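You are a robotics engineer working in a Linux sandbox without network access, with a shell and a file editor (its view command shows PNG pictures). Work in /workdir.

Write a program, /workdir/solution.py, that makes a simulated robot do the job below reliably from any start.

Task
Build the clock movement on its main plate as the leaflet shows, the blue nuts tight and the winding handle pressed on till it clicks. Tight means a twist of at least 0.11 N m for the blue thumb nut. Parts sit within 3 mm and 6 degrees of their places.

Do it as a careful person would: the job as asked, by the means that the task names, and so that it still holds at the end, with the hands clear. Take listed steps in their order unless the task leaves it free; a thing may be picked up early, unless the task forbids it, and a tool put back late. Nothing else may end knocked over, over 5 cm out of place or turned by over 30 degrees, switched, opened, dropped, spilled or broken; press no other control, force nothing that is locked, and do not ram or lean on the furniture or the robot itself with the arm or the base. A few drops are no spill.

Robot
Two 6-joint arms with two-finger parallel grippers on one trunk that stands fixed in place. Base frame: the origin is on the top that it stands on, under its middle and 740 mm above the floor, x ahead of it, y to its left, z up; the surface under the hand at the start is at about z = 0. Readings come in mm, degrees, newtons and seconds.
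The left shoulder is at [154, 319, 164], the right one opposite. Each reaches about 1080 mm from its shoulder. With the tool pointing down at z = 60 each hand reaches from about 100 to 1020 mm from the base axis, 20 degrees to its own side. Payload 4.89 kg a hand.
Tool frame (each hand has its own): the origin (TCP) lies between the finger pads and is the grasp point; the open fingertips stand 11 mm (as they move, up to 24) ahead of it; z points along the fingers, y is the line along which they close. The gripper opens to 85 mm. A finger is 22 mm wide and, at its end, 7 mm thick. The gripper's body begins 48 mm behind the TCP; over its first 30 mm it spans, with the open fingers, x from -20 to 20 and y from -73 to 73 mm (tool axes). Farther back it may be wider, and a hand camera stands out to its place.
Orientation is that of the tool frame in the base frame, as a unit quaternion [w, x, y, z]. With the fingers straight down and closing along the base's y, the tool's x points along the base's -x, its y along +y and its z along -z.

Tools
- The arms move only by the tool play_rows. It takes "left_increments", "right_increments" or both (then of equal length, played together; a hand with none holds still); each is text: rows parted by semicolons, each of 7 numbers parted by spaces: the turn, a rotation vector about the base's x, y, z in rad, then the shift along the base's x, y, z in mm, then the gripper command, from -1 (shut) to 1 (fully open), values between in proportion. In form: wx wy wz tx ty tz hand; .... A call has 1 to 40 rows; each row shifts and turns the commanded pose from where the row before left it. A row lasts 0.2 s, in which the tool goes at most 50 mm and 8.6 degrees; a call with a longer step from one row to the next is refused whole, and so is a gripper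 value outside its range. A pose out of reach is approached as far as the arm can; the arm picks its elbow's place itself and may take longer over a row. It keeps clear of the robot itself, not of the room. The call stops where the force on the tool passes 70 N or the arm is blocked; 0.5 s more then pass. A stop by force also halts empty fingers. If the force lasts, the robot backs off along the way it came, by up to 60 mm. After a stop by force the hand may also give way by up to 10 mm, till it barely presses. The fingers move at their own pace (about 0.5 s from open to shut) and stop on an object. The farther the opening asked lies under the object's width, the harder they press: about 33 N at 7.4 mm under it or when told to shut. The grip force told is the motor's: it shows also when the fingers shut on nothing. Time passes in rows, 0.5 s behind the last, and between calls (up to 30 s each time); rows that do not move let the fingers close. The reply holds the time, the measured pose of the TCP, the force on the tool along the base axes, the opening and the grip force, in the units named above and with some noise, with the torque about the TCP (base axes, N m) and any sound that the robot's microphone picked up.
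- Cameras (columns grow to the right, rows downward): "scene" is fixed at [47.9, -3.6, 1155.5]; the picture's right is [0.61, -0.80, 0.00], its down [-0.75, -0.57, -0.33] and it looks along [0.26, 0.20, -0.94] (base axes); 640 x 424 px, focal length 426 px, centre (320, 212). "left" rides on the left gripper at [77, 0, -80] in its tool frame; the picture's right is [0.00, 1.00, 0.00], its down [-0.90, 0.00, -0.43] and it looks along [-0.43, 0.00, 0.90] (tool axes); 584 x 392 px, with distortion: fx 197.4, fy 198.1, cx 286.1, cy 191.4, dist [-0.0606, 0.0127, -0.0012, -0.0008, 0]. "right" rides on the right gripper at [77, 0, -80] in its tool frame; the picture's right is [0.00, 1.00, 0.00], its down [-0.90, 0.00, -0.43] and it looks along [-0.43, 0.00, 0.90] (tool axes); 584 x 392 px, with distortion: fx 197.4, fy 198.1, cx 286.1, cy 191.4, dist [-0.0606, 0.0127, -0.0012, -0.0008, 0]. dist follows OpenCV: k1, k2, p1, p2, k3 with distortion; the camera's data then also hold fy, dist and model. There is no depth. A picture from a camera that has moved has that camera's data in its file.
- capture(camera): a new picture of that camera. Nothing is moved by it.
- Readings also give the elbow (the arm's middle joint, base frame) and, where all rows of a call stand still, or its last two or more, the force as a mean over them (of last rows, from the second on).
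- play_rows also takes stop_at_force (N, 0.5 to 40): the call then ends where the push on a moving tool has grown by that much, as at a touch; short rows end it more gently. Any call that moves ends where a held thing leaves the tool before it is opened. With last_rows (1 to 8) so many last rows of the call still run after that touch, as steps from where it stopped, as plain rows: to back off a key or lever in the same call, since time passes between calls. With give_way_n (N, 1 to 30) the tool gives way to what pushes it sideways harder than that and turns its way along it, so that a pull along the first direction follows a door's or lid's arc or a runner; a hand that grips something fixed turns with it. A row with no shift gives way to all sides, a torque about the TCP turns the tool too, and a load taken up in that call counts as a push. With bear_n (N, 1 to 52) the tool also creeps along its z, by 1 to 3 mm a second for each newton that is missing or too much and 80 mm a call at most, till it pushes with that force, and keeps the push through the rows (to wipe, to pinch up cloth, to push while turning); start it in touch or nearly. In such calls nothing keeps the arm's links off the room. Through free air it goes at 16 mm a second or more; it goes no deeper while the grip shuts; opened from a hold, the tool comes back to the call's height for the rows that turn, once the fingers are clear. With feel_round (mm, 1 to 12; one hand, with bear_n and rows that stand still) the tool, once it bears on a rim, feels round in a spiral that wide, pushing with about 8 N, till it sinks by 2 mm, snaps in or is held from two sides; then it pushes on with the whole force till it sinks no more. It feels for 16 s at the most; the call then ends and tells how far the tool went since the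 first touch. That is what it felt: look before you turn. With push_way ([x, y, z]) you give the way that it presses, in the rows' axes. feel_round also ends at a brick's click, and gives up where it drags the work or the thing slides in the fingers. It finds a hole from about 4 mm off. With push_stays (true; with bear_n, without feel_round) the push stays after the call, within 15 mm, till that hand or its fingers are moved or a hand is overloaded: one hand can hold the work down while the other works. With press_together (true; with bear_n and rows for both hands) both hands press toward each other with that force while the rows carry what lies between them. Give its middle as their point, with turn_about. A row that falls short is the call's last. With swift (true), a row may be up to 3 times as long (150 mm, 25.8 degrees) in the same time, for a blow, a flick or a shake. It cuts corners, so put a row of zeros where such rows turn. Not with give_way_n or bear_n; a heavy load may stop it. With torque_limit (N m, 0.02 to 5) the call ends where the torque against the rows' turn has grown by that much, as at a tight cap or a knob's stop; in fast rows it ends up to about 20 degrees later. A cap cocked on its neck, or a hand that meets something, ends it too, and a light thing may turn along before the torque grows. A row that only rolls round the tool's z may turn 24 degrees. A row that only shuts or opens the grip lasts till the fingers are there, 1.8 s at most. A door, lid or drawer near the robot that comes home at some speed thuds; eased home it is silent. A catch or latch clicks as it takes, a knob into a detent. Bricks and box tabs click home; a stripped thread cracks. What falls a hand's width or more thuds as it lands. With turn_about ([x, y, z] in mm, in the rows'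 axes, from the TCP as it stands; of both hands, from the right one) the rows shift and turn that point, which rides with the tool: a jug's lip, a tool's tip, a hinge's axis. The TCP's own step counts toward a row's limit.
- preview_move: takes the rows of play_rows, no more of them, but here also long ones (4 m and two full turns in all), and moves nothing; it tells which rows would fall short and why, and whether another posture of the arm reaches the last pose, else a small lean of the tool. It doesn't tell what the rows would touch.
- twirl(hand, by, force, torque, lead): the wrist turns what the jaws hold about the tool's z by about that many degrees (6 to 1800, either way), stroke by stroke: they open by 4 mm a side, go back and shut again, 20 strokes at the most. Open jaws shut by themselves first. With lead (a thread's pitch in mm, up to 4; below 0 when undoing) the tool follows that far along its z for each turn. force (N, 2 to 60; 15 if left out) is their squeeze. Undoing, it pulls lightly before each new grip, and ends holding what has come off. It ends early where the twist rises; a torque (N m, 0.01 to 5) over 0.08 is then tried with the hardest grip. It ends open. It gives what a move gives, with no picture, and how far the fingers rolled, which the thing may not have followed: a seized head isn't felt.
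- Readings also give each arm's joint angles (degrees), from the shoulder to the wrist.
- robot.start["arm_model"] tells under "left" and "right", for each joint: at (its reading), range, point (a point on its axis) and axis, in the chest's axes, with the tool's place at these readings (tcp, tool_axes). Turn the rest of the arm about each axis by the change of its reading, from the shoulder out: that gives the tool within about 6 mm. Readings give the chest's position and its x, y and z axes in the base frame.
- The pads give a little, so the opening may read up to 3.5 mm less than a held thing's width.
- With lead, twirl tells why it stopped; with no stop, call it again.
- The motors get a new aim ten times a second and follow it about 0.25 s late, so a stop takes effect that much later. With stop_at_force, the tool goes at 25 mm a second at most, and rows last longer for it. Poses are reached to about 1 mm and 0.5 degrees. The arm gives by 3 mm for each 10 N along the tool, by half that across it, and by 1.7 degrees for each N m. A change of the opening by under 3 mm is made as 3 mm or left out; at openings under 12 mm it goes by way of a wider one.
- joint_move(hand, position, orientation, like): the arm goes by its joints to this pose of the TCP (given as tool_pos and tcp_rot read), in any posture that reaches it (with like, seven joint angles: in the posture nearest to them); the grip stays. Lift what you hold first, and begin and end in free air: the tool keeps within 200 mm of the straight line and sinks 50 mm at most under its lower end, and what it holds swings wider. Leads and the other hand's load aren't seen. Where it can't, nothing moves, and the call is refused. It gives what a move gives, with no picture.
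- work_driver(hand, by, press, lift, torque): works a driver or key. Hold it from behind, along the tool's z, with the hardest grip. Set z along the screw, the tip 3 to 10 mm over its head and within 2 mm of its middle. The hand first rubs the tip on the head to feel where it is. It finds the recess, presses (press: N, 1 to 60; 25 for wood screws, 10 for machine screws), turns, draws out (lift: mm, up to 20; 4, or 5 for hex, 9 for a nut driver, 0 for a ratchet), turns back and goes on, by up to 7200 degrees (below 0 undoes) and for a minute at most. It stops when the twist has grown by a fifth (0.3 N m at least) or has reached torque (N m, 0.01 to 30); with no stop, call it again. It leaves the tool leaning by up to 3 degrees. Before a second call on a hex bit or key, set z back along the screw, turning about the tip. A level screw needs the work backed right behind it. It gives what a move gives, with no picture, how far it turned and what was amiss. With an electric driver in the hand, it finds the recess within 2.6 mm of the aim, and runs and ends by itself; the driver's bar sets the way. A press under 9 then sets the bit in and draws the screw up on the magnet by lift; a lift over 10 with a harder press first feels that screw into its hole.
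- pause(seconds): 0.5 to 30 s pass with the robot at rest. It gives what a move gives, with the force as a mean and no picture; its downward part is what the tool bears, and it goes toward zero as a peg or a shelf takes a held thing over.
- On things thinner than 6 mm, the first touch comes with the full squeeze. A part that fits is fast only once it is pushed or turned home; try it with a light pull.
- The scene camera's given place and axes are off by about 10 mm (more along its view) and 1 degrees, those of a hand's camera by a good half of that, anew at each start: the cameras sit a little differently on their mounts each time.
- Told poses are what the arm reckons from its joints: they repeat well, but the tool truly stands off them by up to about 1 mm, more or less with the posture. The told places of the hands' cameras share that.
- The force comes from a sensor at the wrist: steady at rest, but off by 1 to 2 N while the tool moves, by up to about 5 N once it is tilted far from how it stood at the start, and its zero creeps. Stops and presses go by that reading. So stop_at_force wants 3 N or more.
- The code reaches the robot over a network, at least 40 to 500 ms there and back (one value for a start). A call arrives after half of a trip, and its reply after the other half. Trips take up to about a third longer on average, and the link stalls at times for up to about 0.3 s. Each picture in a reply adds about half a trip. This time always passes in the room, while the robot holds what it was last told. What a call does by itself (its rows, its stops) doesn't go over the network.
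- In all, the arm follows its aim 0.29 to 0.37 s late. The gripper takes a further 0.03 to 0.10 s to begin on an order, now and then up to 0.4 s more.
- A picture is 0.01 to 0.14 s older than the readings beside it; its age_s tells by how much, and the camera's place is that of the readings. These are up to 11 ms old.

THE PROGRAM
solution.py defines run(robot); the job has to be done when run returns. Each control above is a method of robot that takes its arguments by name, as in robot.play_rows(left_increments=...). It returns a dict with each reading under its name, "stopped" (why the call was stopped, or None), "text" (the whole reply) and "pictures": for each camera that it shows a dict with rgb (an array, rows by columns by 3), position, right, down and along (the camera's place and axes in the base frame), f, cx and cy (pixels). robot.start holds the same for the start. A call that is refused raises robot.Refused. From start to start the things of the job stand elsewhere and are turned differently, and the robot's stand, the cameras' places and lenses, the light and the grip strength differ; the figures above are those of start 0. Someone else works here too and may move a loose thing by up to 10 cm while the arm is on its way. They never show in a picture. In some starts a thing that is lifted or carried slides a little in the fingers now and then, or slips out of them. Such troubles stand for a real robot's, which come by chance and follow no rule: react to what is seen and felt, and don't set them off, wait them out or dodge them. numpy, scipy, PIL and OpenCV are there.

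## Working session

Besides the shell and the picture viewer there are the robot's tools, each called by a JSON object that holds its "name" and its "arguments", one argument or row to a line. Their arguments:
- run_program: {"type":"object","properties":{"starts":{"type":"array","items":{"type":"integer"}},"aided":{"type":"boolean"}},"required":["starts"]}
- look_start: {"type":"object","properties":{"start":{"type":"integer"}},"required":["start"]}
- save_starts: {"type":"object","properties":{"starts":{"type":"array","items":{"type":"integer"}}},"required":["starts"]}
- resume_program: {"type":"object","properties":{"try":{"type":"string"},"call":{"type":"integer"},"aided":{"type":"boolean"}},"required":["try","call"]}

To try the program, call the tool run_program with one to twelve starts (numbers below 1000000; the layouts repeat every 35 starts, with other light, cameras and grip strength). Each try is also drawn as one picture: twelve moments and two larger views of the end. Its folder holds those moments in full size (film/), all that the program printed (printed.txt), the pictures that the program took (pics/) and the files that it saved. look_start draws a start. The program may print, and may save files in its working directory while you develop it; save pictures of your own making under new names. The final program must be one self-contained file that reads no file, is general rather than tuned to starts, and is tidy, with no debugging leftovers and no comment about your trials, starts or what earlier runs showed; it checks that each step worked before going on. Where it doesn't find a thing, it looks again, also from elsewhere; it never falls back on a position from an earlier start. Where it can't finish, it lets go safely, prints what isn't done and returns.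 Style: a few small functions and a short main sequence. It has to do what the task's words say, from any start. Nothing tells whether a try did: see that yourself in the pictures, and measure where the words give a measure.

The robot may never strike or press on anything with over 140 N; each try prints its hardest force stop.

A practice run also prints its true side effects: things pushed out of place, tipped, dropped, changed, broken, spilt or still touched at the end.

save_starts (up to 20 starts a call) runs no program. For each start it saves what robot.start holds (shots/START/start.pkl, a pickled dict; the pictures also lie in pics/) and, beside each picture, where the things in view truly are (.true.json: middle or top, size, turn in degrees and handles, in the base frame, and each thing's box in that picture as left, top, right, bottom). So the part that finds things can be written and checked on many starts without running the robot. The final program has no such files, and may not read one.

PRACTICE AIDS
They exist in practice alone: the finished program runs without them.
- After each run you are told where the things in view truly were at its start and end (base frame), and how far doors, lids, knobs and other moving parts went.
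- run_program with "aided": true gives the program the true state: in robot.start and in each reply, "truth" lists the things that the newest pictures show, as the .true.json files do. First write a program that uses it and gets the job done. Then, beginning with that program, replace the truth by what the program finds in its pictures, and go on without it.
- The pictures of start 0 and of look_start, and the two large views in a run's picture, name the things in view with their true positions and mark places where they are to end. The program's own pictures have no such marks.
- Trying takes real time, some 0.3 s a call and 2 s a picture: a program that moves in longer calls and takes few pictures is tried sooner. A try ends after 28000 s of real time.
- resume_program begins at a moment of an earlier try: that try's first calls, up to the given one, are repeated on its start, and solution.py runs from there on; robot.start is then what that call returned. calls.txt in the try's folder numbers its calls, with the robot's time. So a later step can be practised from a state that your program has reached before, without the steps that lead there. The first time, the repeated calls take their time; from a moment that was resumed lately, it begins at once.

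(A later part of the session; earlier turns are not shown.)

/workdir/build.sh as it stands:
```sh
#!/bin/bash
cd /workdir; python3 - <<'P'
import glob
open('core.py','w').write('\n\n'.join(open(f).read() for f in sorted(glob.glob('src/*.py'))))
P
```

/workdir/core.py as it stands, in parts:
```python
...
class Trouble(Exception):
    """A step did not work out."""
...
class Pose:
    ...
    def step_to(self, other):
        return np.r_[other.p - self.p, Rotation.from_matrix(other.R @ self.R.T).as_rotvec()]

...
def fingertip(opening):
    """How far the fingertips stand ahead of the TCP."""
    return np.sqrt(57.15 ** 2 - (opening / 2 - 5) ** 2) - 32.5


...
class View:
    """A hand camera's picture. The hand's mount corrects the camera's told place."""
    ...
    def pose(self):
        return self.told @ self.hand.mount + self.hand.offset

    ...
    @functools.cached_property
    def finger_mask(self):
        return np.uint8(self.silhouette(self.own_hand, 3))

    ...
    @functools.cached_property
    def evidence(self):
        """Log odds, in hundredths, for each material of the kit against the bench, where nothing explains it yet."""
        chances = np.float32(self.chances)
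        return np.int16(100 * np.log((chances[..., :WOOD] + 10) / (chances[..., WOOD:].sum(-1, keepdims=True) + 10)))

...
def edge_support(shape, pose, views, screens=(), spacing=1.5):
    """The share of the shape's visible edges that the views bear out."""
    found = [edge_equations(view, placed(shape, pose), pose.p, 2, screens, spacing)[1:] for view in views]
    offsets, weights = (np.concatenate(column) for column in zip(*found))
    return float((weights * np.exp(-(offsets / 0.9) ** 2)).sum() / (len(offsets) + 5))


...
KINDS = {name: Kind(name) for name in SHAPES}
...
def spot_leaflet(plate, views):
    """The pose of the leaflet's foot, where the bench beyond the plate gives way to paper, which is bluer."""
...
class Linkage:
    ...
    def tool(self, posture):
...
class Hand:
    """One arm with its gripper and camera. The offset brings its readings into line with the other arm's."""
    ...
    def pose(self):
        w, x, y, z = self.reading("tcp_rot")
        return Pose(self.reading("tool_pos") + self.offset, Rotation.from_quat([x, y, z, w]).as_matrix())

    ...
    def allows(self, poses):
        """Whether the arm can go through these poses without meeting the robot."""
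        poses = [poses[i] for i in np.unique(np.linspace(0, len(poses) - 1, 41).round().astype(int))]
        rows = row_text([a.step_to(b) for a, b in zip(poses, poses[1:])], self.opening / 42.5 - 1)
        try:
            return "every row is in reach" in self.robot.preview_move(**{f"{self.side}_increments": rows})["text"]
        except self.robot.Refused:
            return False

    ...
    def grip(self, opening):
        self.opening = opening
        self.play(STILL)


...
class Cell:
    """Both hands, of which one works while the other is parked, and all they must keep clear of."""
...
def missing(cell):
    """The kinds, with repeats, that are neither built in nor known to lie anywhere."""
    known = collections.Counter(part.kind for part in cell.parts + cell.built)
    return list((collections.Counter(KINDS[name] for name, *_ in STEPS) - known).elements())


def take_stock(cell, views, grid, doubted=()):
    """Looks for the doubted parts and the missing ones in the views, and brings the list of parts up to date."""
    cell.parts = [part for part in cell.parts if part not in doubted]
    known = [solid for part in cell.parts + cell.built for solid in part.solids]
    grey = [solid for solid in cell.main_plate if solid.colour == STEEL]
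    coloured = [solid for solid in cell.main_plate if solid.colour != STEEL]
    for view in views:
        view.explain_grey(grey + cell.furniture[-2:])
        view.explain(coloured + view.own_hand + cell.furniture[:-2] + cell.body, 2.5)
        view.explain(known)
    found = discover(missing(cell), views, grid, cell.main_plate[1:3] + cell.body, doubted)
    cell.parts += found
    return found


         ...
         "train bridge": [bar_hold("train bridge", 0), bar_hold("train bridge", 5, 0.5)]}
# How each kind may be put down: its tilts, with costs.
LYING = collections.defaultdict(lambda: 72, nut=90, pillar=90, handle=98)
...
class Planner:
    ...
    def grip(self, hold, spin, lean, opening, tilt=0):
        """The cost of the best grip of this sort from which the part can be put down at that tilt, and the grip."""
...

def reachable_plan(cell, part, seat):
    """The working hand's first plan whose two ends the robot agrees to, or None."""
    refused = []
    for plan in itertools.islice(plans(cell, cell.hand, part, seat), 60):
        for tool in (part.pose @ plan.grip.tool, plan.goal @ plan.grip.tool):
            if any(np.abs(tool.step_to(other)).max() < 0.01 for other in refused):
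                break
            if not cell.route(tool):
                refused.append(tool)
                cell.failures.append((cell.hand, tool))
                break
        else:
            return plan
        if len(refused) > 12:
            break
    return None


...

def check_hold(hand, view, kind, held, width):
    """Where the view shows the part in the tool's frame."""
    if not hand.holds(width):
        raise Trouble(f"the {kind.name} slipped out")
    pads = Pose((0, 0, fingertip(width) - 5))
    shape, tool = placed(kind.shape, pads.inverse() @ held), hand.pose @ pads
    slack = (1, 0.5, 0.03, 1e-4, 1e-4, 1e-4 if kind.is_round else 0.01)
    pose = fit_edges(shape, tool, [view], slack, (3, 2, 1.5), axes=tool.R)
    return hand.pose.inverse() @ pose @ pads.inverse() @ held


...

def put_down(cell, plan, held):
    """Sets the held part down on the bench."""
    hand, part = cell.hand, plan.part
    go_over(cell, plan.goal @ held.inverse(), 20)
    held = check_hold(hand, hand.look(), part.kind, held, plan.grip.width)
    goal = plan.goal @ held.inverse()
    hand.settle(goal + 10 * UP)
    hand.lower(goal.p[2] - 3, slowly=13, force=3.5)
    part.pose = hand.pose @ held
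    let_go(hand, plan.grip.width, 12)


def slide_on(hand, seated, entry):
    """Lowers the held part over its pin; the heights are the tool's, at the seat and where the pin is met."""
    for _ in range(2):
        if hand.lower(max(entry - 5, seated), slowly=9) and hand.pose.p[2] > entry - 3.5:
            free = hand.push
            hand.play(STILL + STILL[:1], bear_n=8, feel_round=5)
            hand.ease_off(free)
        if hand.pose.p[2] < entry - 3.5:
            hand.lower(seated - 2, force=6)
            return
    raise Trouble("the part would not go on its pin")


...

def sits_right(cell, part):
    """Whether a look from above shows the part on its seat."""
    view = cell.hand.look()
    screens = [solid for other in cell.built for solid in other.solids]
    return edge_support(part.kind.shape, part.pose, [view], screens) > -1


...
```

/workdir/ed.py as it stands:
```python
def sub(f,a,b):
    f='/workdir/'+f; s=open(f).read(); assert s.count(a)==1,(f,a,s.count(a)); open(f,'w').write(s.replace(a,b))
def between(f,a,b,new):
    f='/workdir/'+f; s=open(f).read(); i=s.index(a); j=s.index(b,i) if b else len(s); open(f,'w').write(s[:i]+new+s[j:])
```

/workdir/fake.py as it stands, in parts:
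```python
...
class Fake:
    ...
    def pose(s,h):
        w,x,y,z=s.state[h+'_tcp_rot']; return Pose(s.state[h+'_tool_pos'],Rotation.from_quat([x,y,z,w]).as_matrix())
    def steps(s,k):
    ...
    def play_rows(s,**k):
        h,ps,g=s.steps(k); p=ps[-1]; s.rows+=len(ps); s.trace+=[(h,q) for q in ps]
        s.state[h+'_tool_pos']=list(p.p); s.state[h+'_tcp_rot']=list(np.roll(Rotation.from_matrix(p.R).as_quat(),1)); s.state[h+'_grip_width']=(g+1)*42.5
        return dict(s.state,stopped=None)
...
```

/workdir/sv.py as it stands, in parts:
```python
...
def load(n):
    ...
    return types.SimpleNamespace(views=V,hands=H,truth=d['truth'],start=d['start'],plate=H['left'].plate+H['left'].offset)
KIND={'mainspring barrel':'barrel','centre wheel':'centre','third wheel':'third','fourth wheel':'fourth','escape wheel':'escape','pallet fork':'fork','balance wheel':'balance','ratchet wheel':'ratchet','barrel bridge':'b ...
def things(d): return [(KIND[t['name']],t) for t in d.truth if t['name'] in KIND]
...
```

```bash
cd /workdir; cat > harness.py <<'E'
"""development harness round core.py: logs, checkpoints, records"""
import sys,time,pickle,types,json,os,traceback,io
import core
from core import *
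np.set_printoptions(precision=1,suppress=True,linewidth=200)
S=types.SimpleNamespace(calls=0,t=0.,truth=[],log=None,t0=time.time(),rec=[],cell=None,depth=0)
NAME={'barrel':'mainspring barrel','centre':'centre wheel','third':'third wheel','fourth':'fourth wheel','escape':'escape wheel','fork':'pallet fork','balance':'balance wheel','ratchet':'ratchet wheel','pillar':'brass pillar','nut':'blue thumb nut','handle':'winding handle'}
def log(*a):
    S.log.write('[%d %.0f %.0f] '%(S.calls,S.t,time.time()-S.t0)+' '.join(str(x) for x in a)+'\n'); S.log.flush()
class Rec:
    def __init__(s,robot): s.r=robot; s.start=robot.start; s.Refused=robot.Refused
    def __getattr__(s,n):
        f=getattr(s.r,n)
        def g(**k):
            r=f(**k); S.calls+=1; S.t=r.get('time',S.t)
            if n=='capture': S.truth=r.get('truth',[])
            if n!='preview_move' and (r.get('stopped') or r.get('heard')):
                h=S.cell.hand.side; log('   *',n,str(r.get('stopped'))[:70],r.get('heard') or '',np.array(r[h+'_tool_pos'])+S.cell.hand.offset,'F',np.array(r[h+'_ft_force']),'w',r[h+'_grip_width'])
            if n=='twirl': log('   twirl',r['text'][-330:].replace('\n',' | '))
            return r
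        return g
class P(pickle.Pickler):
    keep=False
    def persistent_id(s,o):
        if isinstance(o,Rec): return 'robot'
        if isinstance(o,Kind): return 'kind:'+o.name
        if isinstance(o,View) and not s.keep: return 'view'
        if isinstance(o,np.ndarray) and o.ndim==3 and o.dtype==np.uint8 and not s.keep: return 'view'
class U(pickle.Unpickler):
    robot=None
    def persistent_load(s,k): return s.robot if k=='robot' else None if k=='view' else KINDS[k[5:]]
def slim(v):
    w=View.__new__(View); w.__dict__={k:x for k,x in v.__dict__.items() if k not in('slopes','chances','evidence','finger_mask')}
    w.hand=types.SimpleNamespace(mount=v.hand.mount,offset=v.hand.offset,pose=v.hand.pose,width=v.hand.width,side=v.hand.side); return w
def record(tag,**k):
    p=P(S.recf); p.keep=True; p.dump(dict(tag=tag,call=S.calls,truth=S.truth,**{a:slim(b) if isinstance(b,View) else [slim(v) for v in b] if a=='views' else b for a,b in k.items()})); S.recf.flush()
def records(f):
    f=open(f,'rb')
    while True:
        try: yield U(f).load()
        except EOFError: return
def true_of(kind,pose):
    c=pose((-4.6,0,21) if kind.name=='fork' else kind.middle)
    T=[t for t in S.truth if t['name']==NAME.get(kind.name,kind.name)]
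    t=min(T,key=lambda t:np.linalg.norm(t['centre']-c),default=None)
    return 'true%s t%s'%(np.array(t['centre'])-c,t.get('tilt')) if t and np.linalg.norm(t['centre']-c)<60 else ''
def sp(p): return '%s %s t%.0f su%.2f'%(p.kind.name,p.middle,p.pose.tilt,p.support)
def wrap(name,before=None,after=None,owner=core):
    if not hasattr(owner,name): return
    f=getattr(owner,name)
    def g(*a,**k):
        if before: before(*a,**k)
        r=f(*a,**k)
        if after: after(r,*a,**k)
        return r
    setattr(owner,name,g)
def checkpoint(cell,*a):
    n=len(cell.built); P(open(f'ck{n}.pkl','wb')).dump(cell); log('=== step',n,a[0])
def install():
    exec(open('/workdir/probes.py').read(),globals())
def main(robot):
    S.log=open('log.txt','w'); S.recf=open('rec.pkl','wb'); r=Rec(robot); cfg=json.load(open('/workdir/dev.json')); install()
    init=Cell.__init__
    def cell_init(self,robot):
        if cfg.get('ckpt'):
            u=U(open('/workdir/'+cfg['ckpt'],'rb')); u.robot=r; self.__dict__=u.load().__dict__
            for h in self.hands: h.reply=robot.start
            core.survey=lambda cell:None; core.STEPS_ALL=core.STEPS
        else: init(self,robot)
        S.cell=self
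    Cell.__init__=cell_init
    fit=core.fit_part; todo=iter(range(99))
    def fit_part(cell,*step):
        k=next(todo)
        if k<len(cell.built): return
        if k>=cfg.get('stop',99): raise Trouble('dev stop')
        checkpoint(cell,*step); fit(cell,*step)
    core.fit_part=fit_part
    core.print=lambda *a:(log('PRINT',*a),print(*a))
    try:
        if cfg.get('script'):
            Cell(r); exec(open('/workdir/'+cfg['script']).read(),globals(),dict(cell=S.cell,robot=r))
        else: core.run(r)
    except Exception:
        log(traceback.format_exc()); print(traceback.format_exc()[-600:])
    print('built',len(S.cell.built),'calls',S.calls,'sim %.0f real %.0f'%(S.t,time.time()-S.t0))
E
cat > probes.py <<'E'
wrap('survey',after=lambda r,cell:log('survey',cell.plate.p,'off',cell.hands[1].offset,'missing',[k.name for k in missing(cell)],[sp(p) for p in cell.parts if not p.is_upright]))
wrap('take_stock',after=lambda r,cell,views,grid,doubted=():(log(' stock',len(views),[sp(p)+' '+true_of(p.kind,p.pose) for p in r][:4],'miss',[k.name for k in missing(cell)]),
     len(views)<6 and record('stock',views=views,found=[(p.kind,p.pose) for p in r],doubted=[(p.kind,p.pose) for p in doubted])))
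def _plan(r,cell,part,seat):
    if not r: return log(' no plan')
    a,b=part.pose@r.grip.tool,r.goal@r.grip.tool
    log(' plan',r.hand.side,'seat' if r.is_seat else 'relay t%.0f %s'%(r.goal.tilt,r.goal.p),'c%.1f w%.1f/%.1f s%.0f/%.0f'%(r.cost,r.grip.width,r.grip.opening,180-a.tilt,180-b.tilt),'tip',r.grip.tool((0,0,fingertip(r.grip.width))))
wrap('reachable_plan',after=_plan)
wrap('take',after=lambda r,cell,plan:log(' took',sp(plan.part),true_of(plan.part.kind,plan.part.pose),'w',cell.hand.width))
def _hold(r,hand,view,kind,held,width):
    d=held.step_to(r); log(' hold',d[:3],np.degrees(d[3:]),'w',hand.width,true_of(kind,hand.pose@r)); record('hold',view=view,kind=kind,held=held,fitted=r,width=width)
wrap('check_hold',after=_hold)
wrap('slide_on',before=lambda hand,seated,entry:log(' slide from',hand.pose.p),after=lambda r,hand,seated,entry:log(' slid to %.1f over seat'%(hand.pose.p[2]-seated),hand.pose.p))
wrap('put_down',after=lambda r,cell,plan,held:log(' put down',sp(plan.part)))
wrap('tighten',before=lambda hand:log(' nut from',hand.pose.p),after=lambda r,hand:log(' nut to',hand.pose.p))
_look=Hand.look
def _look2(self):
    S.view=_look(self); return S.view
Hand.look=_look2
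wrap('sits_right',after=lambda r,cell,part:(log(' sits',r,'%.2f'%edge_support(part.kind.shape,part.pose,[S.view],[s for o in cell.built for s in o.solids]),true_of(part.kind,part.pose)),record('sits',view=S.view,kind=part.kind,pose=part.pose,built=[(p.kind,p.pose) for p in cell.built],plate=cell.plate)))
E
cat > solution.py <<'E'
import sys; sys.path.insert(0,'/workdir')
def run(robot):
    import harness; harness.main(robot)
E
echo '{}' > dev.json; sleep 200; tail -10 v/det.txt | cut -c1-200; cat runs/020*/calls.txt | head -8 | cut -c1-200
```

```text
[  2. 243.   0.]0.5 25 46s pegs 11 MISS [] BAD [] X []
[  8. 246.   0.]0.0 26 36s pegs 10 MISS [] BAD [] X ['handle t102 0.59']
[ -4. 247.  -0.]1.0 27 38s pegs 11 MISS [] BAD [] X ['handle t79 0.58']
[-16. 238.   0.]2.0 28 42s pegs 10 MISS [] BAD [] X ['handle t101 0.66']
[ 18. 236.  -0.]0.5 29 40s pegs 13 MISS [] BAD [] X ['handle t101 0.58']
[ 36. 241.   0.]-1.0 30 33s pegs 11 MISS [] BAD [] X ['handle t101 0.59']
[  4. 251.   0.]0.0 31 38s pegs 13 MISS [] BAD [] X ['handle t90 0.61']
[  4. 246.  -0.]1.0 32 42s pegs 11 MISS [] BAD [] X ['handle t102 0.62']
[  0. 243.   0.]0.0 33 39s pegs 10 MISS [] BAD [] X ['handle t118 0.57']
[ 32. 244.   0.]1.0 34 42s pegs 11 MISS ['third'] BAD ['third@284,93 rank [0]'] X ['nut t89 0.64', 'handle t91 0.61']
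1 0.1 s preview_move
2 3.6 s play_rows
3 3.8 s preview_move
4 7.9 s play_rows
5 8.1 s preview_move
6 12.6 s play_rows
7 12.8 s capture
8 13.4 s preview_move
```

```bash
cd /workdir; export OMP_NUM_THREADS=1 OPENBLAS_NUM_THREADS=1; ./build.sh; (python3 pl.py > v/pl.txt 2>&1 &); sleep 420; cat v/pl.txt
```

```text
0 53s (3.7, 'nut') UNREACH barrel | barr@126,312R t0>0 w11 s39/39 c4 | thir@201,-22R t55>0 w11 s5/50 c4 | pill@374,107R t79>90 w11 s10/0 c13 | pill@134,67R t90>0 w11 s59/30 c6 | pill@521,-35R t67>90 w11 s22/0 c12 | pill@469,-334R t90>0 w11 s40/50 c8 | trai@227,-227R t0>0 w10 s30/30 c3 | trai@131,67R t0>0 w10 s19/19 c6 | ratc@501,347L t25>0 w12 s25/0 c4
1 39s (3.2, 'fork') pill@322,201R t88>0 w11 s48/39 c5 | nut@372,-2L t0>0 w17 s0/0 c3 | nut@370,125L t11>0 w17 s11/0 c4 | hand@128,-12L t102>98 w10 s2/1 c13 | hand@259,-179L t98>0 w39 s48/50 c8
2 29s (7.7, 'fork') barr@411,404L t13>0 w11 s3/9 c3 | pill@281,-34L t0>0 w11 s19/19 c3 | nut@385,186L t90>90 w17 s0/0 c13 | nut@110,-148L t90>0 w17 s59/30 c6 | hand@167,-8L t101>98 w10 s2/1 c13 | hand@104,-139L t98>0 w39 s48/50 c8
3 13s (2.8, 'fork') cent@198,-8R t45>0 w11 s15/30 c3 | hand@451,-80L t102>98 w10 s2/1 c13 | hand@104,-168L t98>0 w39 s48/50 c9
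4 41s (3.9, 'fork') four@204,-245L t63>0 w11 s23/39 c3 | trai@148,-628R t0>0 w10 s30/30 c4 | nut@176,-357L t0>0 w17 s10/9 c4 | hand@385,-420L t100>98 w10 s4/1 c14 | hand@155,-128L t98>0 w39 s48/50 c8
5 25s (2.7, 'fork') cent@174,-116L t45>0 w11 s15/30 c3 | pill@518,1L t89>90 w11 s15/0 c19 | pill@373,105L t90>0 w11 s39/50 c7 | nut@237,-6L t88>90 w17 s1/0 c13 | nut@142,31L t90>0 w17 s59/30 c6 | hand@435,-113L t103>98 w10 s3/1 c13 | hand@373,105L t98>0 w39 s48/50 c9
6 22s (2.8, 'fork') thir@199,22L t55>0 w11 s25/30 c3 | pill@465,109L t69>0 w11 s19/50 c4 | nut@518,3L t88>90 w17 s11/9 c14 | nut@104,-158L t90>0 w17 s50/39 c8 | hand@432,-108R t101>98 w10 s2/1 c13 | hand@131,198R t98>0 w39 s48/50 c8
7 50s (2.9, 'fork') barr@195,333R t10>0 w11 s0/9 c3 | nut@375,122L t0>0 w17 s0/0 c4 | nut@209,102L t89>0 w17 s59/30 c9 | UNREACH ratchet | ratc@281,407R t17>0 w12 s2/19 c4 | hand@424,-70R t100>98 w10 s2/1 c13 | hand@457,-266R t98>0 w39 s48/50 c8
8 51s (2.4, 'fork') cent@349,98L t46>0 w11 s16/30 c3 | UNREACH fourth | four@152,324R t0>0 w11 s40/39 c4 | esca@204,100R t73>0 w11 s35/40 c10 | nut@383,-100R t87>90 w17 s12/9 c12 | nut@115,164R t90>0 w17 s50/39 c8 | nut@502,92R t18>0 w17 s11/30 c3 | hand@387,-32R t117>98 w10 s3/21 c14 | hand@115,164R t98>0 w39 s48/50 c8
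9 47s (3.0, 'train bridge') bala@335,9R t53>0 w40 s23/30 c3 | pill@326,-41R t46>0 w11 s16/30 c5 | pill@320,160R t88>90 w44 s22/19 c19 | pill@63,191R t90>0 w11 s40/50 c7 | trai@193,-241R t0>0 w10 s30/30 c4 | nut@326,63R t87>90 w17 s7/9 c13 | nut@63,191R t90>0 w17 s50/39 c9 | nut@464,-26R t90>90 w17 s0/0 c13 | nut@380,-180R t90>0 w17 s50/39 c9 | UNREACH handle | UNREACH handle | UNREACH handle | UNREACH handle | UNREACH handle
10 23s (3.1, 'fork') thir@182,396R t55>0 w11 s25/30 c3 | UNREACH fourth | esca@464,195L t56>0 w11 s26/30 c5 | pill@389,149L t74>0 w11 s34/39 c5 | hand@428,158L t98>98 w10 s8/1 c14 | hand@432,303L t98>0 w39 s48/50 c9
11 23s (3.7, 'nut') bala@200,140L t65>0 w40 s15/50 c4 | pill@298,-69L t89>0 w11 s39/50 c7 | hand@467,-49R t80>98 w39 s4/17 c15 | hand@454,-305R t98>0 w39 s48/50 c9
12 13s (3.2, 'fork') thir@308,105L t40>0 w11 s10/30 c3 | hand@439,-83L t101>0 w39 s51/50 c10
13 40s (3.0, 'nut') fork@397,14L t68>0 w11 s18/50 c5 | pill@347,-170R t89>0 w11 s39/50 c9 | pill@180,-130L t89>180 w11 s50/40 c6 | nut@287,-137L t0>0 w17 s10/9 c4 | nut@382,-101L t58>0 w17 s21/39 c7 | hand@126,-240L t102>0 w39 s52/50 c11
14 16s (3.1, 'nut') hand@186,68R t100>0 w39 s50/50 c12
15 17s (2.7, 'fork') pill@254,102R t86>0 w11 s46/39 c4 | nut@516,-136R t90>90 w17 s9/9 c13 | nut@418,-264R t90>0 w17 s50/39 c9 | hand@386,-72R t82>0 w39 s33/50 c8
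16 44s (2.7, 'fork') cent@188,152R t37>0 w11 s2/39 c4 | thir@150,-27R t54>0 w11 s4/50 c5 | pill@143,119R t89>180 w11 s50/40 c7 | nut@284,127L t0>0 w17 s10/9 c5 | hand@337,118R t117>98 w10 s7/11 c14 | hand@95,228R t98>0 w39 s48/50 c9
17 41s (2.8, 'fork') pill@388,-27R t78>0 w11 s38/39 c4 | nut@220,-71L t0>0 w17 s0/0 c8 | nut@202,80L t88>0 w17 s58/30 c7 | NOPLAN handle t87 [358.  93.   7.]
18 37s (2.9, 'fork') barr@261,402R t14>0 w11 s5/19 c3 | UNREACH escape | esca@417,406R t0>0 w11 s29/30 c5 | nut@507,43L t17>0 w17 s7/9 c3 | hand@204,128L t108>98 w39 s2/11 c15 | hand@133,-56L t98>0 w39 s48/50 c8
19 41s (3.0, 'fork') UNREACH balance | UNREACH balance | bala@81,-46L t0>0 w40 s29/30 c3 | nut@97,33L t0>0 w17 s9/9 c2 | nut@333,-191L t90>90 w17 s0/0 c12 | nut@53,-214L t90>0 w17 s50/39 c9 | NOPLAN handle t84 [465. -82.   8.]
20 21s (4.0, 'nut') pill@389,72L t78>0 w11 s38/39 c4 | pill@503,94L t88>90 w11 s1/0 c12 | pill@425,207L t90>0 w11 s39/50 c7 | hand@115,-97L t101>98 w10 s8/11 c13 | hand@107,-227L t98>0 w39 s58/39 c8
21 27s (4.1, 'fork') four@482,319L t64>0 w11 s19/50 c10 | bala@208,32R t65>0 w11 s20/50 c10 | nut@274,93R t86>0 w17 s56/30 c6 | hand@166,-48R t102>98 w10 s12/7 c13 | hand@168,164R t98>0 w39 s48/50 c8
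22 35s (5.0, 'nut') barr@93,-5L t0>0 w11 s20/19 c2 | cent@12,292R t0>0 w11 s20/19 c2 | thir@243,143R t66>0 w11 s26/39 c4 | pill@104,-87R t0>0 w11 s9/9 c2 | trai@210,-260R t0>0 w10 s30/30 c4 | trai@407,-369R t0>0 w10 s19/19 c7 | hand@383,106R t102>98 w10 s2/1 c13 | hand@83,218R t98>0 w39 s48/50 c8
23 14s (2.6, 'fork') cent@271,99L t28>0 w11 s8/19 c3 | hand@498,-356L t77>0 w39 s27/50 c7
24 17s (2.6, 'fork') thir@203,-16L t55>0 w11 s15/40 c3 | nut@385,-101R t37>0 w17 s11/30 c4 | hand@466,93R t118>98 w10 s8/11 c13 | hand@149,209R t98>0 w39 s48/50 c8
```

```bash
cd /workdir; sleep 150; tail -n +26 v/pl.txt
```

```text
25 67s (3.6, 'train bridge') cent@198,-347L t45>0 w11 s11/39 c4 | bala@272,-193L t55>0 w40 s25/30 c3 | UNREACH pillar | pill@496,-439R t0>0 w11 s0/0 c3 | pill@520,-364L t63>90 w11 s26/0 c13 | pill@289,-95L t90>0 w11 s40/50 c7 | trai@172,-620R t0>0 w10 s29/30 c4 | nut@362,-327R t0>0 w17 s10/9 c4 | NOPLAN handle t91 [ 209. -407.    6.]
26 17s (3.1, 'fork') thir@370,314R t55>0 w11 s5/50 c4 | ratc@451,301R t26>0 w12 s6/19 c4 | hand@175,-117R t102>0 w39 s52/50 c10
27 24s (3.9, 'train bridge') pill@358,205R t75>0 w11 s35/39 c5 | trai@250,-177R t0>0 w10 s29/30 c4 | trai@134,-53R t0>0 w10 s19/19 c7 | nut@508,-43L t26>0 w17 s3/30 c5 | hand@504,110R t79>0 w39 s40/39 c6
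28 12s (4.9, 'nut') cent@215,60L t57>0 w11 s17/39 c4 | hand@156,-120L t101>0 w39 s51/50 c9
29 15s (9.1, 'nut') barr@188,203L t8>0 w11 s1/9 c3 | thir@294,84L t66>0 w11 s26/39 c4 | fork@245,105L t63>0 w11 s13/50 c5 | hand@446,-117L t101>0 w39 s51/50 c12
30 38s (2.8, 'fork') pill@339,143L t77>0 w11 s37/39 c4 | UNREACH nut | nut@52,73L t0>0 w17 s20/19 c5 | nut@225,-52L t91>0 w17 s51/39 c8 | NOPLAN handle t102 [152.  -5.   5.]
31 56s (3.1, 'train bridge') barr@501,370L t16>0 w11 s6/9 c3 | trai@259,-177R t0>0 w10 s29/30 c3 | trai@458,-323R t0>0 w10 s19/19 c7 | UNREACH nut | UNREACH nut | nut@88,-18L t0>0 w17 s50/50 c5 | hand@485,-46L t90>98 w10 s19/11 c14 | hand@362,-194L t98>0 w39 s48/50 c9
32 23s (2.9, 'fork') pill@190,-96R t89>180 w11 s40/50 c7 | nut@377,17R t91>90 w17 s8/9 c15 | nut@268,212R t90>0 w17 s50/39 c9 | nut@382,81R t90>90 w17 s19/19 c14 | nut@268,212R t90>0 w17 s50/39 c9 | hand@191,43R t102>98 w10 s12/7 c15 | hand@79,164R t98>0 w39 s48/50 c8
33 23s (3.2, 'fork') pill@386,-74L t72>0 w11 s32/39 c5 | pill@377,-96L t47>0 w11 s2/50 c5 | hand@451,-154L t118>98 w10 s8/11 c13 | hand@103,-135L t98>0 w39 s58/39 c8
34 41s (2.8, 'fork') nut@221,-5L t0>0 w17 s10/9 c5 | nut@380,-112R t89>90 w17 s19/19 c13 | nut@469,-377R t90>0 w17 s50/39 c9 | NOPLAN handle t91 [380.  51.   6.]
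```

{"name": "run_program", "arguments": {
  "starts": [14,23,3],
  "aided": true
}}

```text
start 14: the program ran to its end; ended at 2240 s after 903 calls; force stops 0; side effects: none; picture: runs/021_start14/film.png
truly, at the start (base frame, mm): mainspring barrel middle [59.0, 104.0, 21.0], turned 82.0 degrees; centre wheel middle [101.0, 263.0, 21.0], turned -67.0 degrees; third wheel middle [440.0, 407.0, 21.0], turned 171.0 degrees; fourth wheel middle [288.0, 180.0, 27.0], turned 58.0 degrees; escape wheel middle [261.0, 316.0, 29.0], turned 161.0 degrees; pallet fork middle [464.0, 287.0, 29.0], turned 123.0 degrees; balance wheel middle [331.0, 246.0, 29.0], turned 33.0 degrees; ratchet wheel middle [399.0, 231.0, 14.0], turned -19.0 degrees; barrel bridge middle [445.0, -164.0, 20.0], turned -92.0 degrees; train bridge middle [279.0, -179.0, 20.0], turned -92.0 degrees; brass pillar middle [355.0, -58.0, 22.0], turned -117.0 degrees; brass pillar middle [397.0, 82.0, 30.0], turned 54.0 degrees; brass pillar middle [525.0, 376.0, 22.0], turned 103.0 degrees; brass pillar middle [462.0, 195.0, 22.0], turned 147.0 degrees; blue thumb nut middle [354.0, 181.0, 13.0], turned -42.0 degrees; blue thumb nut middle [524.0, 293.0, 7.0], turned -7.0 degrees
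truly, at the end (base frame, mm): mainspring barrel middle [284.0, 128.0, 49.0], turned 52.0 degrees; centre wheel middle [304.0, 100.0, 49.0], turned -58.0 degrees; third wheel middle [286.0, 74.0, 49.0], turned 172.0 degrees; fourth wheel middle [310.0, 60.0, 49.0], turned -49.0 degrees; balance wheel middle [272.0, 7.0, 49.0], turned 65.0 degrees; ratchet wheel middle [284.0, 128.0, 80.0], turned 13.0 degrees; barrel bridge middle [297.0, 128.0, 72.0], turned -90.0 degrees; train bridge middle [280.0, 31.0, 72.0], turned -90.0 degrees; blue thumb nut middle [302.0, -17.0, 81.0], turned -26.0 degrees; winding handle middle [284.0, 128.0, 103.0], turned 90.0 degrees
Trying again: the hand was stopped: stopped in row 3 (left hand): the arm was blocked (forearm on something outside); the commanded pose is now the measured one.
Trying again: the handle is not where it was thought to be.
built 19 calls 903 sim 2240 real 2398

start 23: the program ran to its end; ended at 2190 s after 805 calls; force stops 0; side effects: none; picture: runs/021_start23/film.png
truly, at the start (base frame, mm): mainspring barrel middle [115.0, -29.0, 21.0], turned -101.0 degrees; centre wheel middle [272.0, 99.0, 21.0], turned -68.0 degrees; third wheel middle [95.0, 227.0, 21.0], turned -48.0 degrees; fourth wheel middle [351.0, 200.0, 29.0], turned 12.0 degrees; escape wheel middle [326.0, 318.0, 21.0], turned -38.0 degrees; pallet fork middle [447.0, 127.0, 29.0], turned -35.0 degrees; balance wheel middle [225.0, 160.0, 29.0], turned 34.0 degrees; ratchet wheel middle [523.0, 302.0, 6.0], turned 29.0 degrees; barrel bridge middle [362.0, -271.0, 20.0], turned -91.0 degrees; train bridge middle [196.0, -290.0, 20.0], turned -91.0 degrees; brass pillar middle [375.0, -1.0, 22.0],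 turned -133.0 degrees; brass pillar middle [400.0, -110.0, 30.0], turned 113.0 degrees; brass pillar middle [349.0, 91.0, 22.0], turned -101.0 degrees; brass pillar middle [509.0, 38.0, 22.0], turned -151.0 degrees; blue thumb nut middle [439.0, -103.0, 15.0], turned -16.0 degrees; blue thumb nut middle [180.0, -45.0, 7.0], turned 156.0 degrees
truly, at the end (base frame, mm): mainspring barrel middle [284.0, 28.0, 49.0], turned -69.0 degrees; centre wheel middle [304.0, 0.0, 49.0], turned -54.0 degrees; third wheel middle [286.0, -26.0, 49.0], turned -102.0 degrees; fourth wheel middle [310.0, -40.0, 49.0], turned 72.0 degrees; escape wheel middle [315.0, -64.0, 49.0], turned -23.0 degrees; pallet fork middle [291.0, -80.0, 49.0], turned 35.0 degrees; balance wheel middle [273.0, -94.0, 49.0], turned -11.0 degrees; ratchet wheel middle [284.0, 28.0, 80.0], turned -21.0 degrees; barrel bridge middle [297.0, 29.0, 72.0], turned -90.0 degrees; train bridge middle [280.0, -68.0, 72.0], turned -90.0 degrees; brass pillar middle [247.0, -20.0, 48.0], turned -116.0 degrees; brass pillar middle [251.0, 56.0, 48.0], turned 172.0 degrees; brass pillar middle [342.0, 6.0, 48.0], turned -131.0 degrees; blue thumb nut middle [247.0, -20.0, 81.0], turned 18.0 degrees; blue thumb nut middle [342.0, 6.0, 81.0], turned -157.0 degrees; blue thumb nut middle [251.0, 56.0, 81.0], turned -68.0 degrees
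built 19 calls 805 sim 2190 real 2351

start 3: the program ran to its end; ended at 2042 s after 857 calls; force stops 0; side effects: none; picture: runs/021_start3/film.png
truly, at the start (base frame, mm): mainspring barrel middle [122.0, 207.0, 21.0], turned -98.0 degrees; centre wheel middle [198.0, -8.0, 18.0], turned 117.0 degrees; third wheel middle [363.0, 192.0, 29.0], turned -169.0 degrees; fourth wheel middle [323.0, 294.0, 29.0], turned -25.0 degrees; escape wheel middle [274.0, 193.0, 29.0], turned -51.0 degrees; pallet fork middle [463.0, 127.0, 29.0], turned -70.0 degrees; balance wheel middle [446.0, 187.0, 29.0], turned 74.0 degrees; ratchet wheel middle [524.0, 234.0, 6.0], turned -151.0 degrees; barrel bridge middle [394.0, -268.0, 20.0], turned -80.0 degrees; train bridge middle [234.0, -317.0, 20.0], turned -80.0 degrees; brass pillar middle [441.0, -144.0, 30.0], turned 101.0 degrees; brass pillar middle [522.0, 308.0, 22.0], turned 17.0 degrees; brass pillar middle [509.0, -83.0, 22.0], turned 149.0 degrees; brass pillar middle [362.0, -115.0, 28.0], turned -45.0 degrees; blue thumb nut middle [154.0, -30.0, 7.0], turned 178.0 degrees; blue thumb nut middle [133.0, 24.0, 7.0], turned 107.0 degrees
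truly, at the end (base frame, mm): mainspring barrel middle [284.0, 28.0, 49.0], turned -127.0 degrees; centre wheel middle [304.0, 0.0, 49.0], turned 89.0 degrees; third wheel middle [286.0, -26.0, 49.0], turned 162.0 degrees; fourth wheel middle [310.0, -40.0, 49.0], turned 35.0 degrees; escape wheel middle [315.0, -64.0, 49.0], turned -37.0 degrees; pallet fork middle [291.0, -80.0, 49.0], turned 37.0 degrees; balance wheel middle [273.0, -94.0, 49.0], turned 43.0 degrees; ratchet wheel middle [284.0, 28.0, 80.0], turned 178.0 degrees; barrel bridge middle [296.0, 29.0, 72.0], turned -90.0 degrees; train bridge middle [280.0, -68.0, 72.0], turned -90.0 degrees; brass pillar middle [342.0, 6.0, 48.0], turned 131.0 degrees; brass pillar middle [302.0, -117.0, 48.0], turned -56.0 degrees; brass pillar middle [247.0, -20.0, 48.0], turned 116.0 degrees; brass pillar middle [251.0, 56.0, 48.0], turned 21.0 degrees; blue thumb nut middle [251.0, 56.0, 81.0], turned -148.0 degrees; blue thumb nut middle [342.0, 6.0, 81.0], turned 169.0 degrees
built 19 calls 857 sim 2042 real 2293
```

```bash
cd /workdir; ls runs/021_start14; cut -c1-230 runs/021_start14/log.txt | grep -v twirl | head -150
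```

```text
calls.txt
ck0.pkl
ck1.pkl
ck10.pkl
ck11.pkl
ck12.pkl
ck13.pkl
ck14.pkl
ck15.pkl
ck16.pkl
ck17.pkl
ck18.pkl
ck2.pkl
ck3.pkl
ck4.pkl
ck5.pkl
ck6.pkl
ck7.pkl
ck8.pkl
ck9.pkl
film
film.png
log.txt
pics
printed.txt
rec.pkl
solution.py
[100 189 207]  stock 29 ['train bridge [ 278.3 -178.3   20.3] t0 su0.65 true[ 0.7 -0.7 -0.3] t0', 'barrel [ 58.7 103.7  21.4] t0 su0.53 true[ 0.3  0.3 -0.4] t0', 'centre [100.5 263.   20.8] t0 su0.62 true[0.5 0.  0.2] t0', 'ratche
[100 189 207] survey [291.4  70.3  -0. ] off [-0.7  0.9  0. ] missing [] ['handle [185.9  68.6   5.2] t101 su0.57']
[100 189 207] === step 0 barrel
[109 240 244]  stock 3 ['barrel [ 58.5 103.9  21.1] t0 su0.71 true[ 0.5  0.1 -0.1] t0'] miss []
[111 240 245]  plan right seat c0.9 w11.7/21.7 s0/0 tip [ 0.   0.  30.7]
[122 260 259]  took barrel [ 58.5 103.9  21.1] t0 su0.72 true[ 0.5  0.1 -0.1] t0 w 12.5
[125 264 265]  hold [-0.3 -0.4 -0. ] [ 0.  0. -0.] w 12.5 true[ 0.  -1.   0.2] t0
[130 271 273]  slide from [282.7 128.9 150.3]
[132 280 285]    * play_rows stopped in row 23 (right hand): the force on the tool changed by as mu  [283.  128.9  83.2] F [0.7 0.2 0.4] w 12.5
[132 280 285]  slid to -0.3 over seat [283.  128.9  83.2]
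[136 284 289]  sits True 0.60 true[ 0.6 -0.4 -0.4] t0
[136 284 289] === step 1 centre
[145 308 310]  stock 3 ['centre [100.5 263.   20.9] t0 su0.66 true[ 0.5 -0.   0.1] t0'] miss []
[147 308 311]  plan right seat c0.9 w11.7/21.7 s0/0 tip [ 0.   0.  30.3]
[158 327 326]  took centre [100.5 263.   20.9] t0 su0.65 true[ 0.5 -0.   0.1] t0 w 12.5
[161 331 331]  hold [ 0.2 -0.1 -0. ] [ 0.  0. -0.] w 12.5 true[-0.  -0.1  0.1] t1
[166 338 340]  slide from [303.2 101.4 135.6]
[168 346 350]    * play_rows stopped in row 19 (right hand): the force on the tool changed by as mu  [303.3 101.5  82.8] F [0.7 0.4 0.2] w 12.0
[168 346 350]  slid to -0.5 over seat [303.3 101.5  82.8]
[172 351 355]  sits True 0.56 true[ 0.8 -0.2  0. ] t0
[172 351 355] === step 2 third
[185 379 378]  stock 3 ['third [439.5 407.1  21.1] t0 su0.69 true[ 0.5 -0.1 -0.1] t0'] miss []
[187 379 379]  plan left seat c1.0 w11.7/21.7 s0/0 tip [ 0.   0.  30.4]
[198 400 395]  took third [439.5 407.1  21. ] t0 su0.68 true[ 0.5 -0.1  0. ] t0 w 11.5
[201 405 403]  hold [ 0.1  0.2 -0. ] [-0.  0.  0.] w 11.5 true[ 0.8  0.  -0.2] t0
[206 412 412]  slide from [285.3  73.9 134.9]
[207 415 416]    * play_rows stopped in row 10 (left hand): the force on the tool changed by as muc  [285.6  74.1 129. ] F [ 0.  -0.4  0.2] w 11.5
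[208 424 430]    * play_rows stopped in row 3 (left hand): it sank and bears again, or is held from  [285.   74.3  82.7] F [ 0.9 -0.4  0.9] w 11.5
[209 426 433]    * play_rows stopped in row 5 (left hand): the force on the tool changed by as much  [285.   74.2  82.7] F [ 0.7 -0.4  0.8] w 11.5
[209 426 433]  slid to -0.0 over seat [285.   74.2  82.7]
[213 431 437]  sits True 0.60 true[ 0.8 -0.5  0. ] t0
[213 431 437] === step 3 fourth
[222 449 453]  stock 3 ['fourth [287.3 180.4  27.6] t0 su0.65 true[ 0.7 -0.4 -0.6] t0'] miss []
[224 449 454]  plan left seat c1.7 w11.7/21.7 s0/0 tip [ 0.   0.  31.1]
[231 463 466]  took fourth [287.3 180.4  27.6] t0 su0.67 true[ 0.7 -0.4 -0.6] t0 w 12.5
[234 468 473]  hold [ 0.8 -0.3  0. ] [ 0.  0. -0.] w 12.5 true[ 0.4 -0.4 -0.8] t1
[235 470 475]  slide from [310.3  60.3 135.5]
[237 478 484]    * play_rows stopped in row 18 (left hand): the force on the tool changed by as muc  [310.   60.3  84. ] F [ 0.5 -0.4  1. ] w 12.5
[237 478 484]  slid to 0.9 over seat [310.   60.3  84. ]
[241 482 489]  sits True 0.51 true[ 0.5 -0.5 -0. ] t0
[241 482 489] === step 4 escape
[250 498 503]  stock 3 ['escape [260.6 316.1  29. ] t0 su0.54 true[ 0.4 -0.1 -0. ] t0'] miss []
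[266 498 509]  plan left seat c2.8 w11.7/21.7 s0/0 tip [ 0.  0. 34.]
[275 520 523]  took escape [260.6 316.1  29. ] t0 su0.53 true[ 0.4 -0.1  0. ] t0 w 12.5
[278 526 531]  hold [-0.1 -0.3 -0. ] [0. 0. 0.] w 12.5 true[ 0.1 -0.2 -0.5] t1
[279 528 533]  slide from [314.3  35.9 139.1]
[281 536 543]    * play_rows stopped in row 18 (left hand): the force on the tool changed by as muc  [314.5  36.2  86.8] F [ 0.1 -0.4  1.3] w 12.5
[281 536 543]  slid to 0.3 over seat [314.5  36.2  86.8]
[285 540 547]  sits True 0.52 true[ 0.2 -0.1 -0. ] t0
[285 540 547] === step 5 fork
[294 556 563]  stock 3 ['fork [463.1 286.9  29.2] t0 su0.65 true[ 1.  -0.1 -0.2] t0'] miss []
[296 556 566]  plan left seat c2.8 w11.7/21.7 s0/0 tip [ 0.   0.  34.4]
[307 581 584]  took fork [463.1 286.9  29.1] t0 su0.66 true[ 1.1 -0.1 -0.1] t0 w 12.5
[310 586 590]  hold [-0.1 -0.3 -0. ] [-0.  0.  0.] w 12.5 true[ 0.4 -0.9 -0. ] t1
[315 594 599]  slide from [295.1  22.6 139.2]
[317 601 608]    * play_rows stopped in row 18 (left hand): the force on the tool changed by as muc  [295.2  22.6  87.2] F [ 0.4 -0.1  1.4] w 12.5
[317 601 608]  slid to 0.5 over seat [295.2  22.6  87.2]
[321 606 612]  sits True 0.50 true[-0.2 -0.2 -0.1] t0
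[321 606 612] === step 6 balance
[330 621 626]  stock 3 ['balance [330.5 246.2  29.2] t0 su0.62 true[ 0.5 -0.2 -0.2] t0'] miss []
[332 621 628]  plan left seat c1.1 w40.0/50.0 s0/0 tip [ 0.   0.  32.7]
[343 644 645]  took balance [330.5 246.2  29. ] t0 su0.61 true[ 0.5 -0.2 -0. ] t0 w 39.2
[346 648 651]  hold [-0.2  0.6 -0. ] [-0. -0.  0.] w 39.2 true[ 1.  -0.5 -0.7] t1
[351 656 661]  slide from [273.1   5.9 135.9]
[352 658 664]    * play_rows stopped in row 9 (left hand): the force on the tool changed by as much  [272.9   6.2 130.2] F [-0.2 -0.1  0.4] w 39.2
[353 667 677]    * play_rows stopped in row 3 (left hand): it sank and bears again, or is held from  [272.2   7.1  83.9] F [0.5 0.  0.6] w 39.2
[354 669 680]    * play_rows stopped in row 6 (left hand): the force on the tool changed by as much  [272.2   7.1  83.9] F [0.2 0.5 1.1] w 39.2
[354 669 680]  slid to 0.1 over seat [272.2   7.1  83.9]
[358 673 684]  sits True 0.51 true[-0.1  0.2 -0.1] t0
[358 673 684] === step 7 pillar
[367 691 700]  stock 3 ['pillar [354.8 -57.6  22.2] t0 su0.70 true[ 0.2 -0.4 -0.2] t0'] miss []
[369 691 702]  plan left seat c1.1 w11.7/21.7 s0/0 tip [ 0.  0. 33.]
[378 711 719]  took pillar [354.8 -57.5  22.2] t0 su0.67 true[ 0.2 -0.5 -0.2] t0 w 11.5
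[381 714 726]  hold [ 0. -0.  0.] [ 0. -0. -0.] w 11.5 true[ 0.  -0.   0.2] t0
[386 722 737]  slide from [251.  156.  146.5]
[388 731 750]    * play_rows stopped in row 22 (left hand): the force on the tool changed by as muc  [250.8 156.2  83.7] F [ 0.2 -0.3  1.2] w 11.5
[388 731 750]  slid to -0.2 over seat [250.8 156.2  83.7]
[392 735 755]  sits True 0.59 true[ 0.6 -0.3  0.1] t0
[392 735 755] === step 8 pillar
[401 752 770]  stock 3 ['pillar [396.3  82.4  30.5] t0 su0.60 true[ 0.7 -0.4 -0.5] t0'] miss []
[403 752 772]  plan left seat c1.0 w11.7/21.7 s0/0 tip [ 0.  0. 33.]
[414 774 790]  took pillar [396.2  82.4  30.3] t0 su0.63 true[ 0.8 -0.4 -0.3] t0 w 12.5
[417 777 795]  hold [0.1 0.1 0. ] [-0. -0.  0.] w 12.5 true[-0.1 -0.4  0.2] t0
[422 785 804]  slide from [340.9 105.  145.6]
[424 793 815]    * play_rows stopped in row 21 (left hand): the force on the tool changed by as muc  [341.6 105.9  83.4] F [0.5 0.5 0.9] w 12.5
[424 793 815]  slid to -0.0 over seat [341.6 105.9  83.4]
[428 798 819]  sits True 0.64 true[ 0.6 -0.4  0.1] t0
[428 798 819] === step 9 pillar
[437 814 835]  stock 3 ['pillar [461.5 195.3  22.2] t0 su0.70 true[ 0.5 -0.3 -0.2] t0'] miss []
[439 814 836]  plan left seat c1.0 w11.7/21.7 s0/0 tip [ 0.  0. 33.]
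[447 832 851]  took pillar [461.5 195.3  22.1] t0 su0.72 true[ 0.5 -0.3 -0.1] t0 w 11.5
[450 835 858]  hold [-0.   0.1  0. ] [-0. -0.  0.] w 11.5 true[ 0.3 -0.7  0. ] t0
[452 839 863]  slide from [247.5  80.3 145.3]
[454 847 875]    * play_rows stopped in row 20 (left hand): the force on the tool changed by as muc  [247.6  79.8  83.7] F [-0.2  0.2  1.3] w 11.5
[454 847 875]  slid to 0.4 over seat [247.6  79.8  83.7]
[458 851 880]  sits True 0.64 true[ 0.6 -0.3 -0. ] t0
[458 851 880] === step 10 pillar
[467 870 899]  stock 3 ['pillar [524.6 376.   22.8] t0 su0.67 true[ 0.4  0.  -0.8] t0'] miss []
[469 870 900]  plan left seat c0.9 w11.7/21.7 s0/0 tip [ 0.  0. 33.]
[480 891 917]  took pillar [524.6 376.   22.7] t0 su0.66 true[ 0.4  0.  -0.7] t0 w 12.5
[483 895 924]  hold [-0.   0.2  0. ] [-0. -0.  0.] w 12.5 true[ 0.2 -0.6 -0.8] t0
[487 902 931]  slide from [301.8 -16.9 145.2]
[489 910 942]    * play_rows stopped in row 22 (left hand): the force on the tool changed by as muc  [301.5 -17.1  84.6] F [0.5 0.1 1.4] w 12.5
[489 910 942]  slid to 0.8 over seat [301.5 -17.1  84.6]
[493 915 947]  sits True 0.59 true[ 0.6 -0.4 -0.1] t0
[493 915 947] === step 11 barrel bridge
[502 931 962]  stock 3 ['barrel bridge [ 444.6 -163.7   21.2] t0 su0.68 true[ 0.4 -0.3 -1.2] t0'] miss []
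[504 931 963]  plan left seat c1.3 w10.0/20.0 s0/0 tip [-43.9   1.9  -2.5]
[515 954 987]  took barrel bridge [ 444.7 -163.7   21.2] t0 su0.69 true[ 0.3 -0.3 -1.2] t0 w 10.0
[518 958 995]  hold [-0.2 -0.1  0. ] [-0.  0.  0.] w 10.0 true[ 0.2 -0.6 -0.2] t0
[523 965 1008]  slide from [294.4 114.1 118.6]
[525 972 1020]    * play_rows stopped in row 11 (left hand): the force on the tool changed by as muc  [294.  113.8  93.3] F [-0.4  0.2  1. ] w 10.0
[525 972 1020]  slid to 0.1 over seat [294.  113.8  93.3]
[529 976 1026]  sits True 0.55 true[ 1.1 -1.   0.1] t1
[529 976 1026] === step 12 train bridge
[538 992 1041]  stock 3 ['train bridge [ 278.2 -178.3   20.8] t0 su0.70 true[ 0.8 -0.7 -0.8] t0'] miss []
[540 992 1043]  plan left seat c1.1 w10.0/20.0 s0/0 tip [ -7.  -25.6  -2.5]
[547 1009 1058]  took train bridge [ 278.2 -178.3   20.8] t0 su0.70 true[ 0.8 -0.7 -0.8] t0 w 10.0
[550 1012 1066]  hold [-0.4  0.1  0. ] [-0.   0.   0.2] w 10.0 true[-0.1 -0.9 -0.4] t0
[555 1020 1079]  slide from [266.2  77.2 110.6]
[557 1026 1090]    * play_rows stopped in row 9 (left hand): the force on the tool changed by as much  [266.5  77.   92.4] F [0.3 0.1 0.4] w 10.0
[557 1026 1090]  slid to 0.6 over seat [266.5  77.   92.4]
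[561 1031 1096]  sits True 0.67 true[ 0.6 -0.9 -0.1] t1
[561 1031 1096] === step 13 nut
[570 1049 1113]  stock 3 ['nut [353.4 181.   13.5] t0 su0.82 true[ 0.6  0.  -0.5] t0'] miss []
[572 1049 1114]  plan left seat c2.6 w17.5/27.5 s0/0 tip [0.  0.  1.8]
[580 1066 1128]  took nut [353.4 181.   13.3] t0 su0.82 true[ 0.6  0.  -0.3] t0 w 18.0
[583 1070 1135]  hold [0.1 0.1 0. ] [-0. -0. -0.] w 18.0 true[ 1.  -0.6 -0.3] t0
[589 1080 1147]    * play_rows stopped in row 7 (left hand): the force on the tool changed by as much  [250.8 155.7 110.8] F [ 0.2 -0.1  0.5] w 18.0
[589 1080 1147]  nut from [250.8 155.7 110.8]
[592 1234 1336]  nut to [251.3 156.3 104.8]
[596 1239 1340]  sits True 0.59 true[ 0.6 -0.4  0.6] t0
[596 1239 1340] === step 14 nut
[605 1256 1355]  stock 3 ['nut [414.3 -22.5  15.3] t0 su0.84 '] miss []
[607 1256 1356]  plan left seat c1.5 w17.5/27.5 s0/0 tip [0.  0.  1.8]
[614 1273 1370]  took nut [414.2 -22.4  15.1] t0 su0.84  w 17.2
[617 1277 1376]  hold [-0.5  0.2 -0. ] [0. 0. 0.] w 17.2 
[619 1282 1382]    * play_rows stopped in row 11 (left hand): the force on the tool changed by as muc  [341.7 106.3 105.9] F [0.6 0.1 0.4] w 17.2
[619 1282 1382]  nut from [341.7 106.3 105.9]
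[622 1424 1576]  nut to [341.5 106.3  98.3]
[626 1428 1580]  sits True 0.60 
[626 1428 1580] === step 15 nut
[635 1444 1595]  stock 3 ['nut [523.5 293.3   7.4] t0 su0.81 true[ 0.5 -0.3 -0.4] t0'] miss []
[637 1444 1597]  plan left seat c1.5 w17.5/27.5 s0/0 tip [0.  0.  3.3]
[644 1462 1610]  took nut [523.5 293.4   7. ] t0 su0.81 true[ 0.5 -0.4 -0. ] t0 w 18.0
[647 1466 1617]  hold [0.5 0.1 0. ] [ 0.  0. -0.] w 18.0 true[ 1.  -0.7 -0.7] t1
[652 1475 1627]    * play_rows stopped in row 7 (left hand): the force on the tool changed by as much  [247.1  80.4 112.1] F [0.7 0.5 0.4] w 18.0
[652 1475 1627]  nut from [247.1  80.4 112.1]
[655 1629 1805]  nut to [247.2  79.7 105.5]
[659 1634 1810]  sits True 0.66 
```

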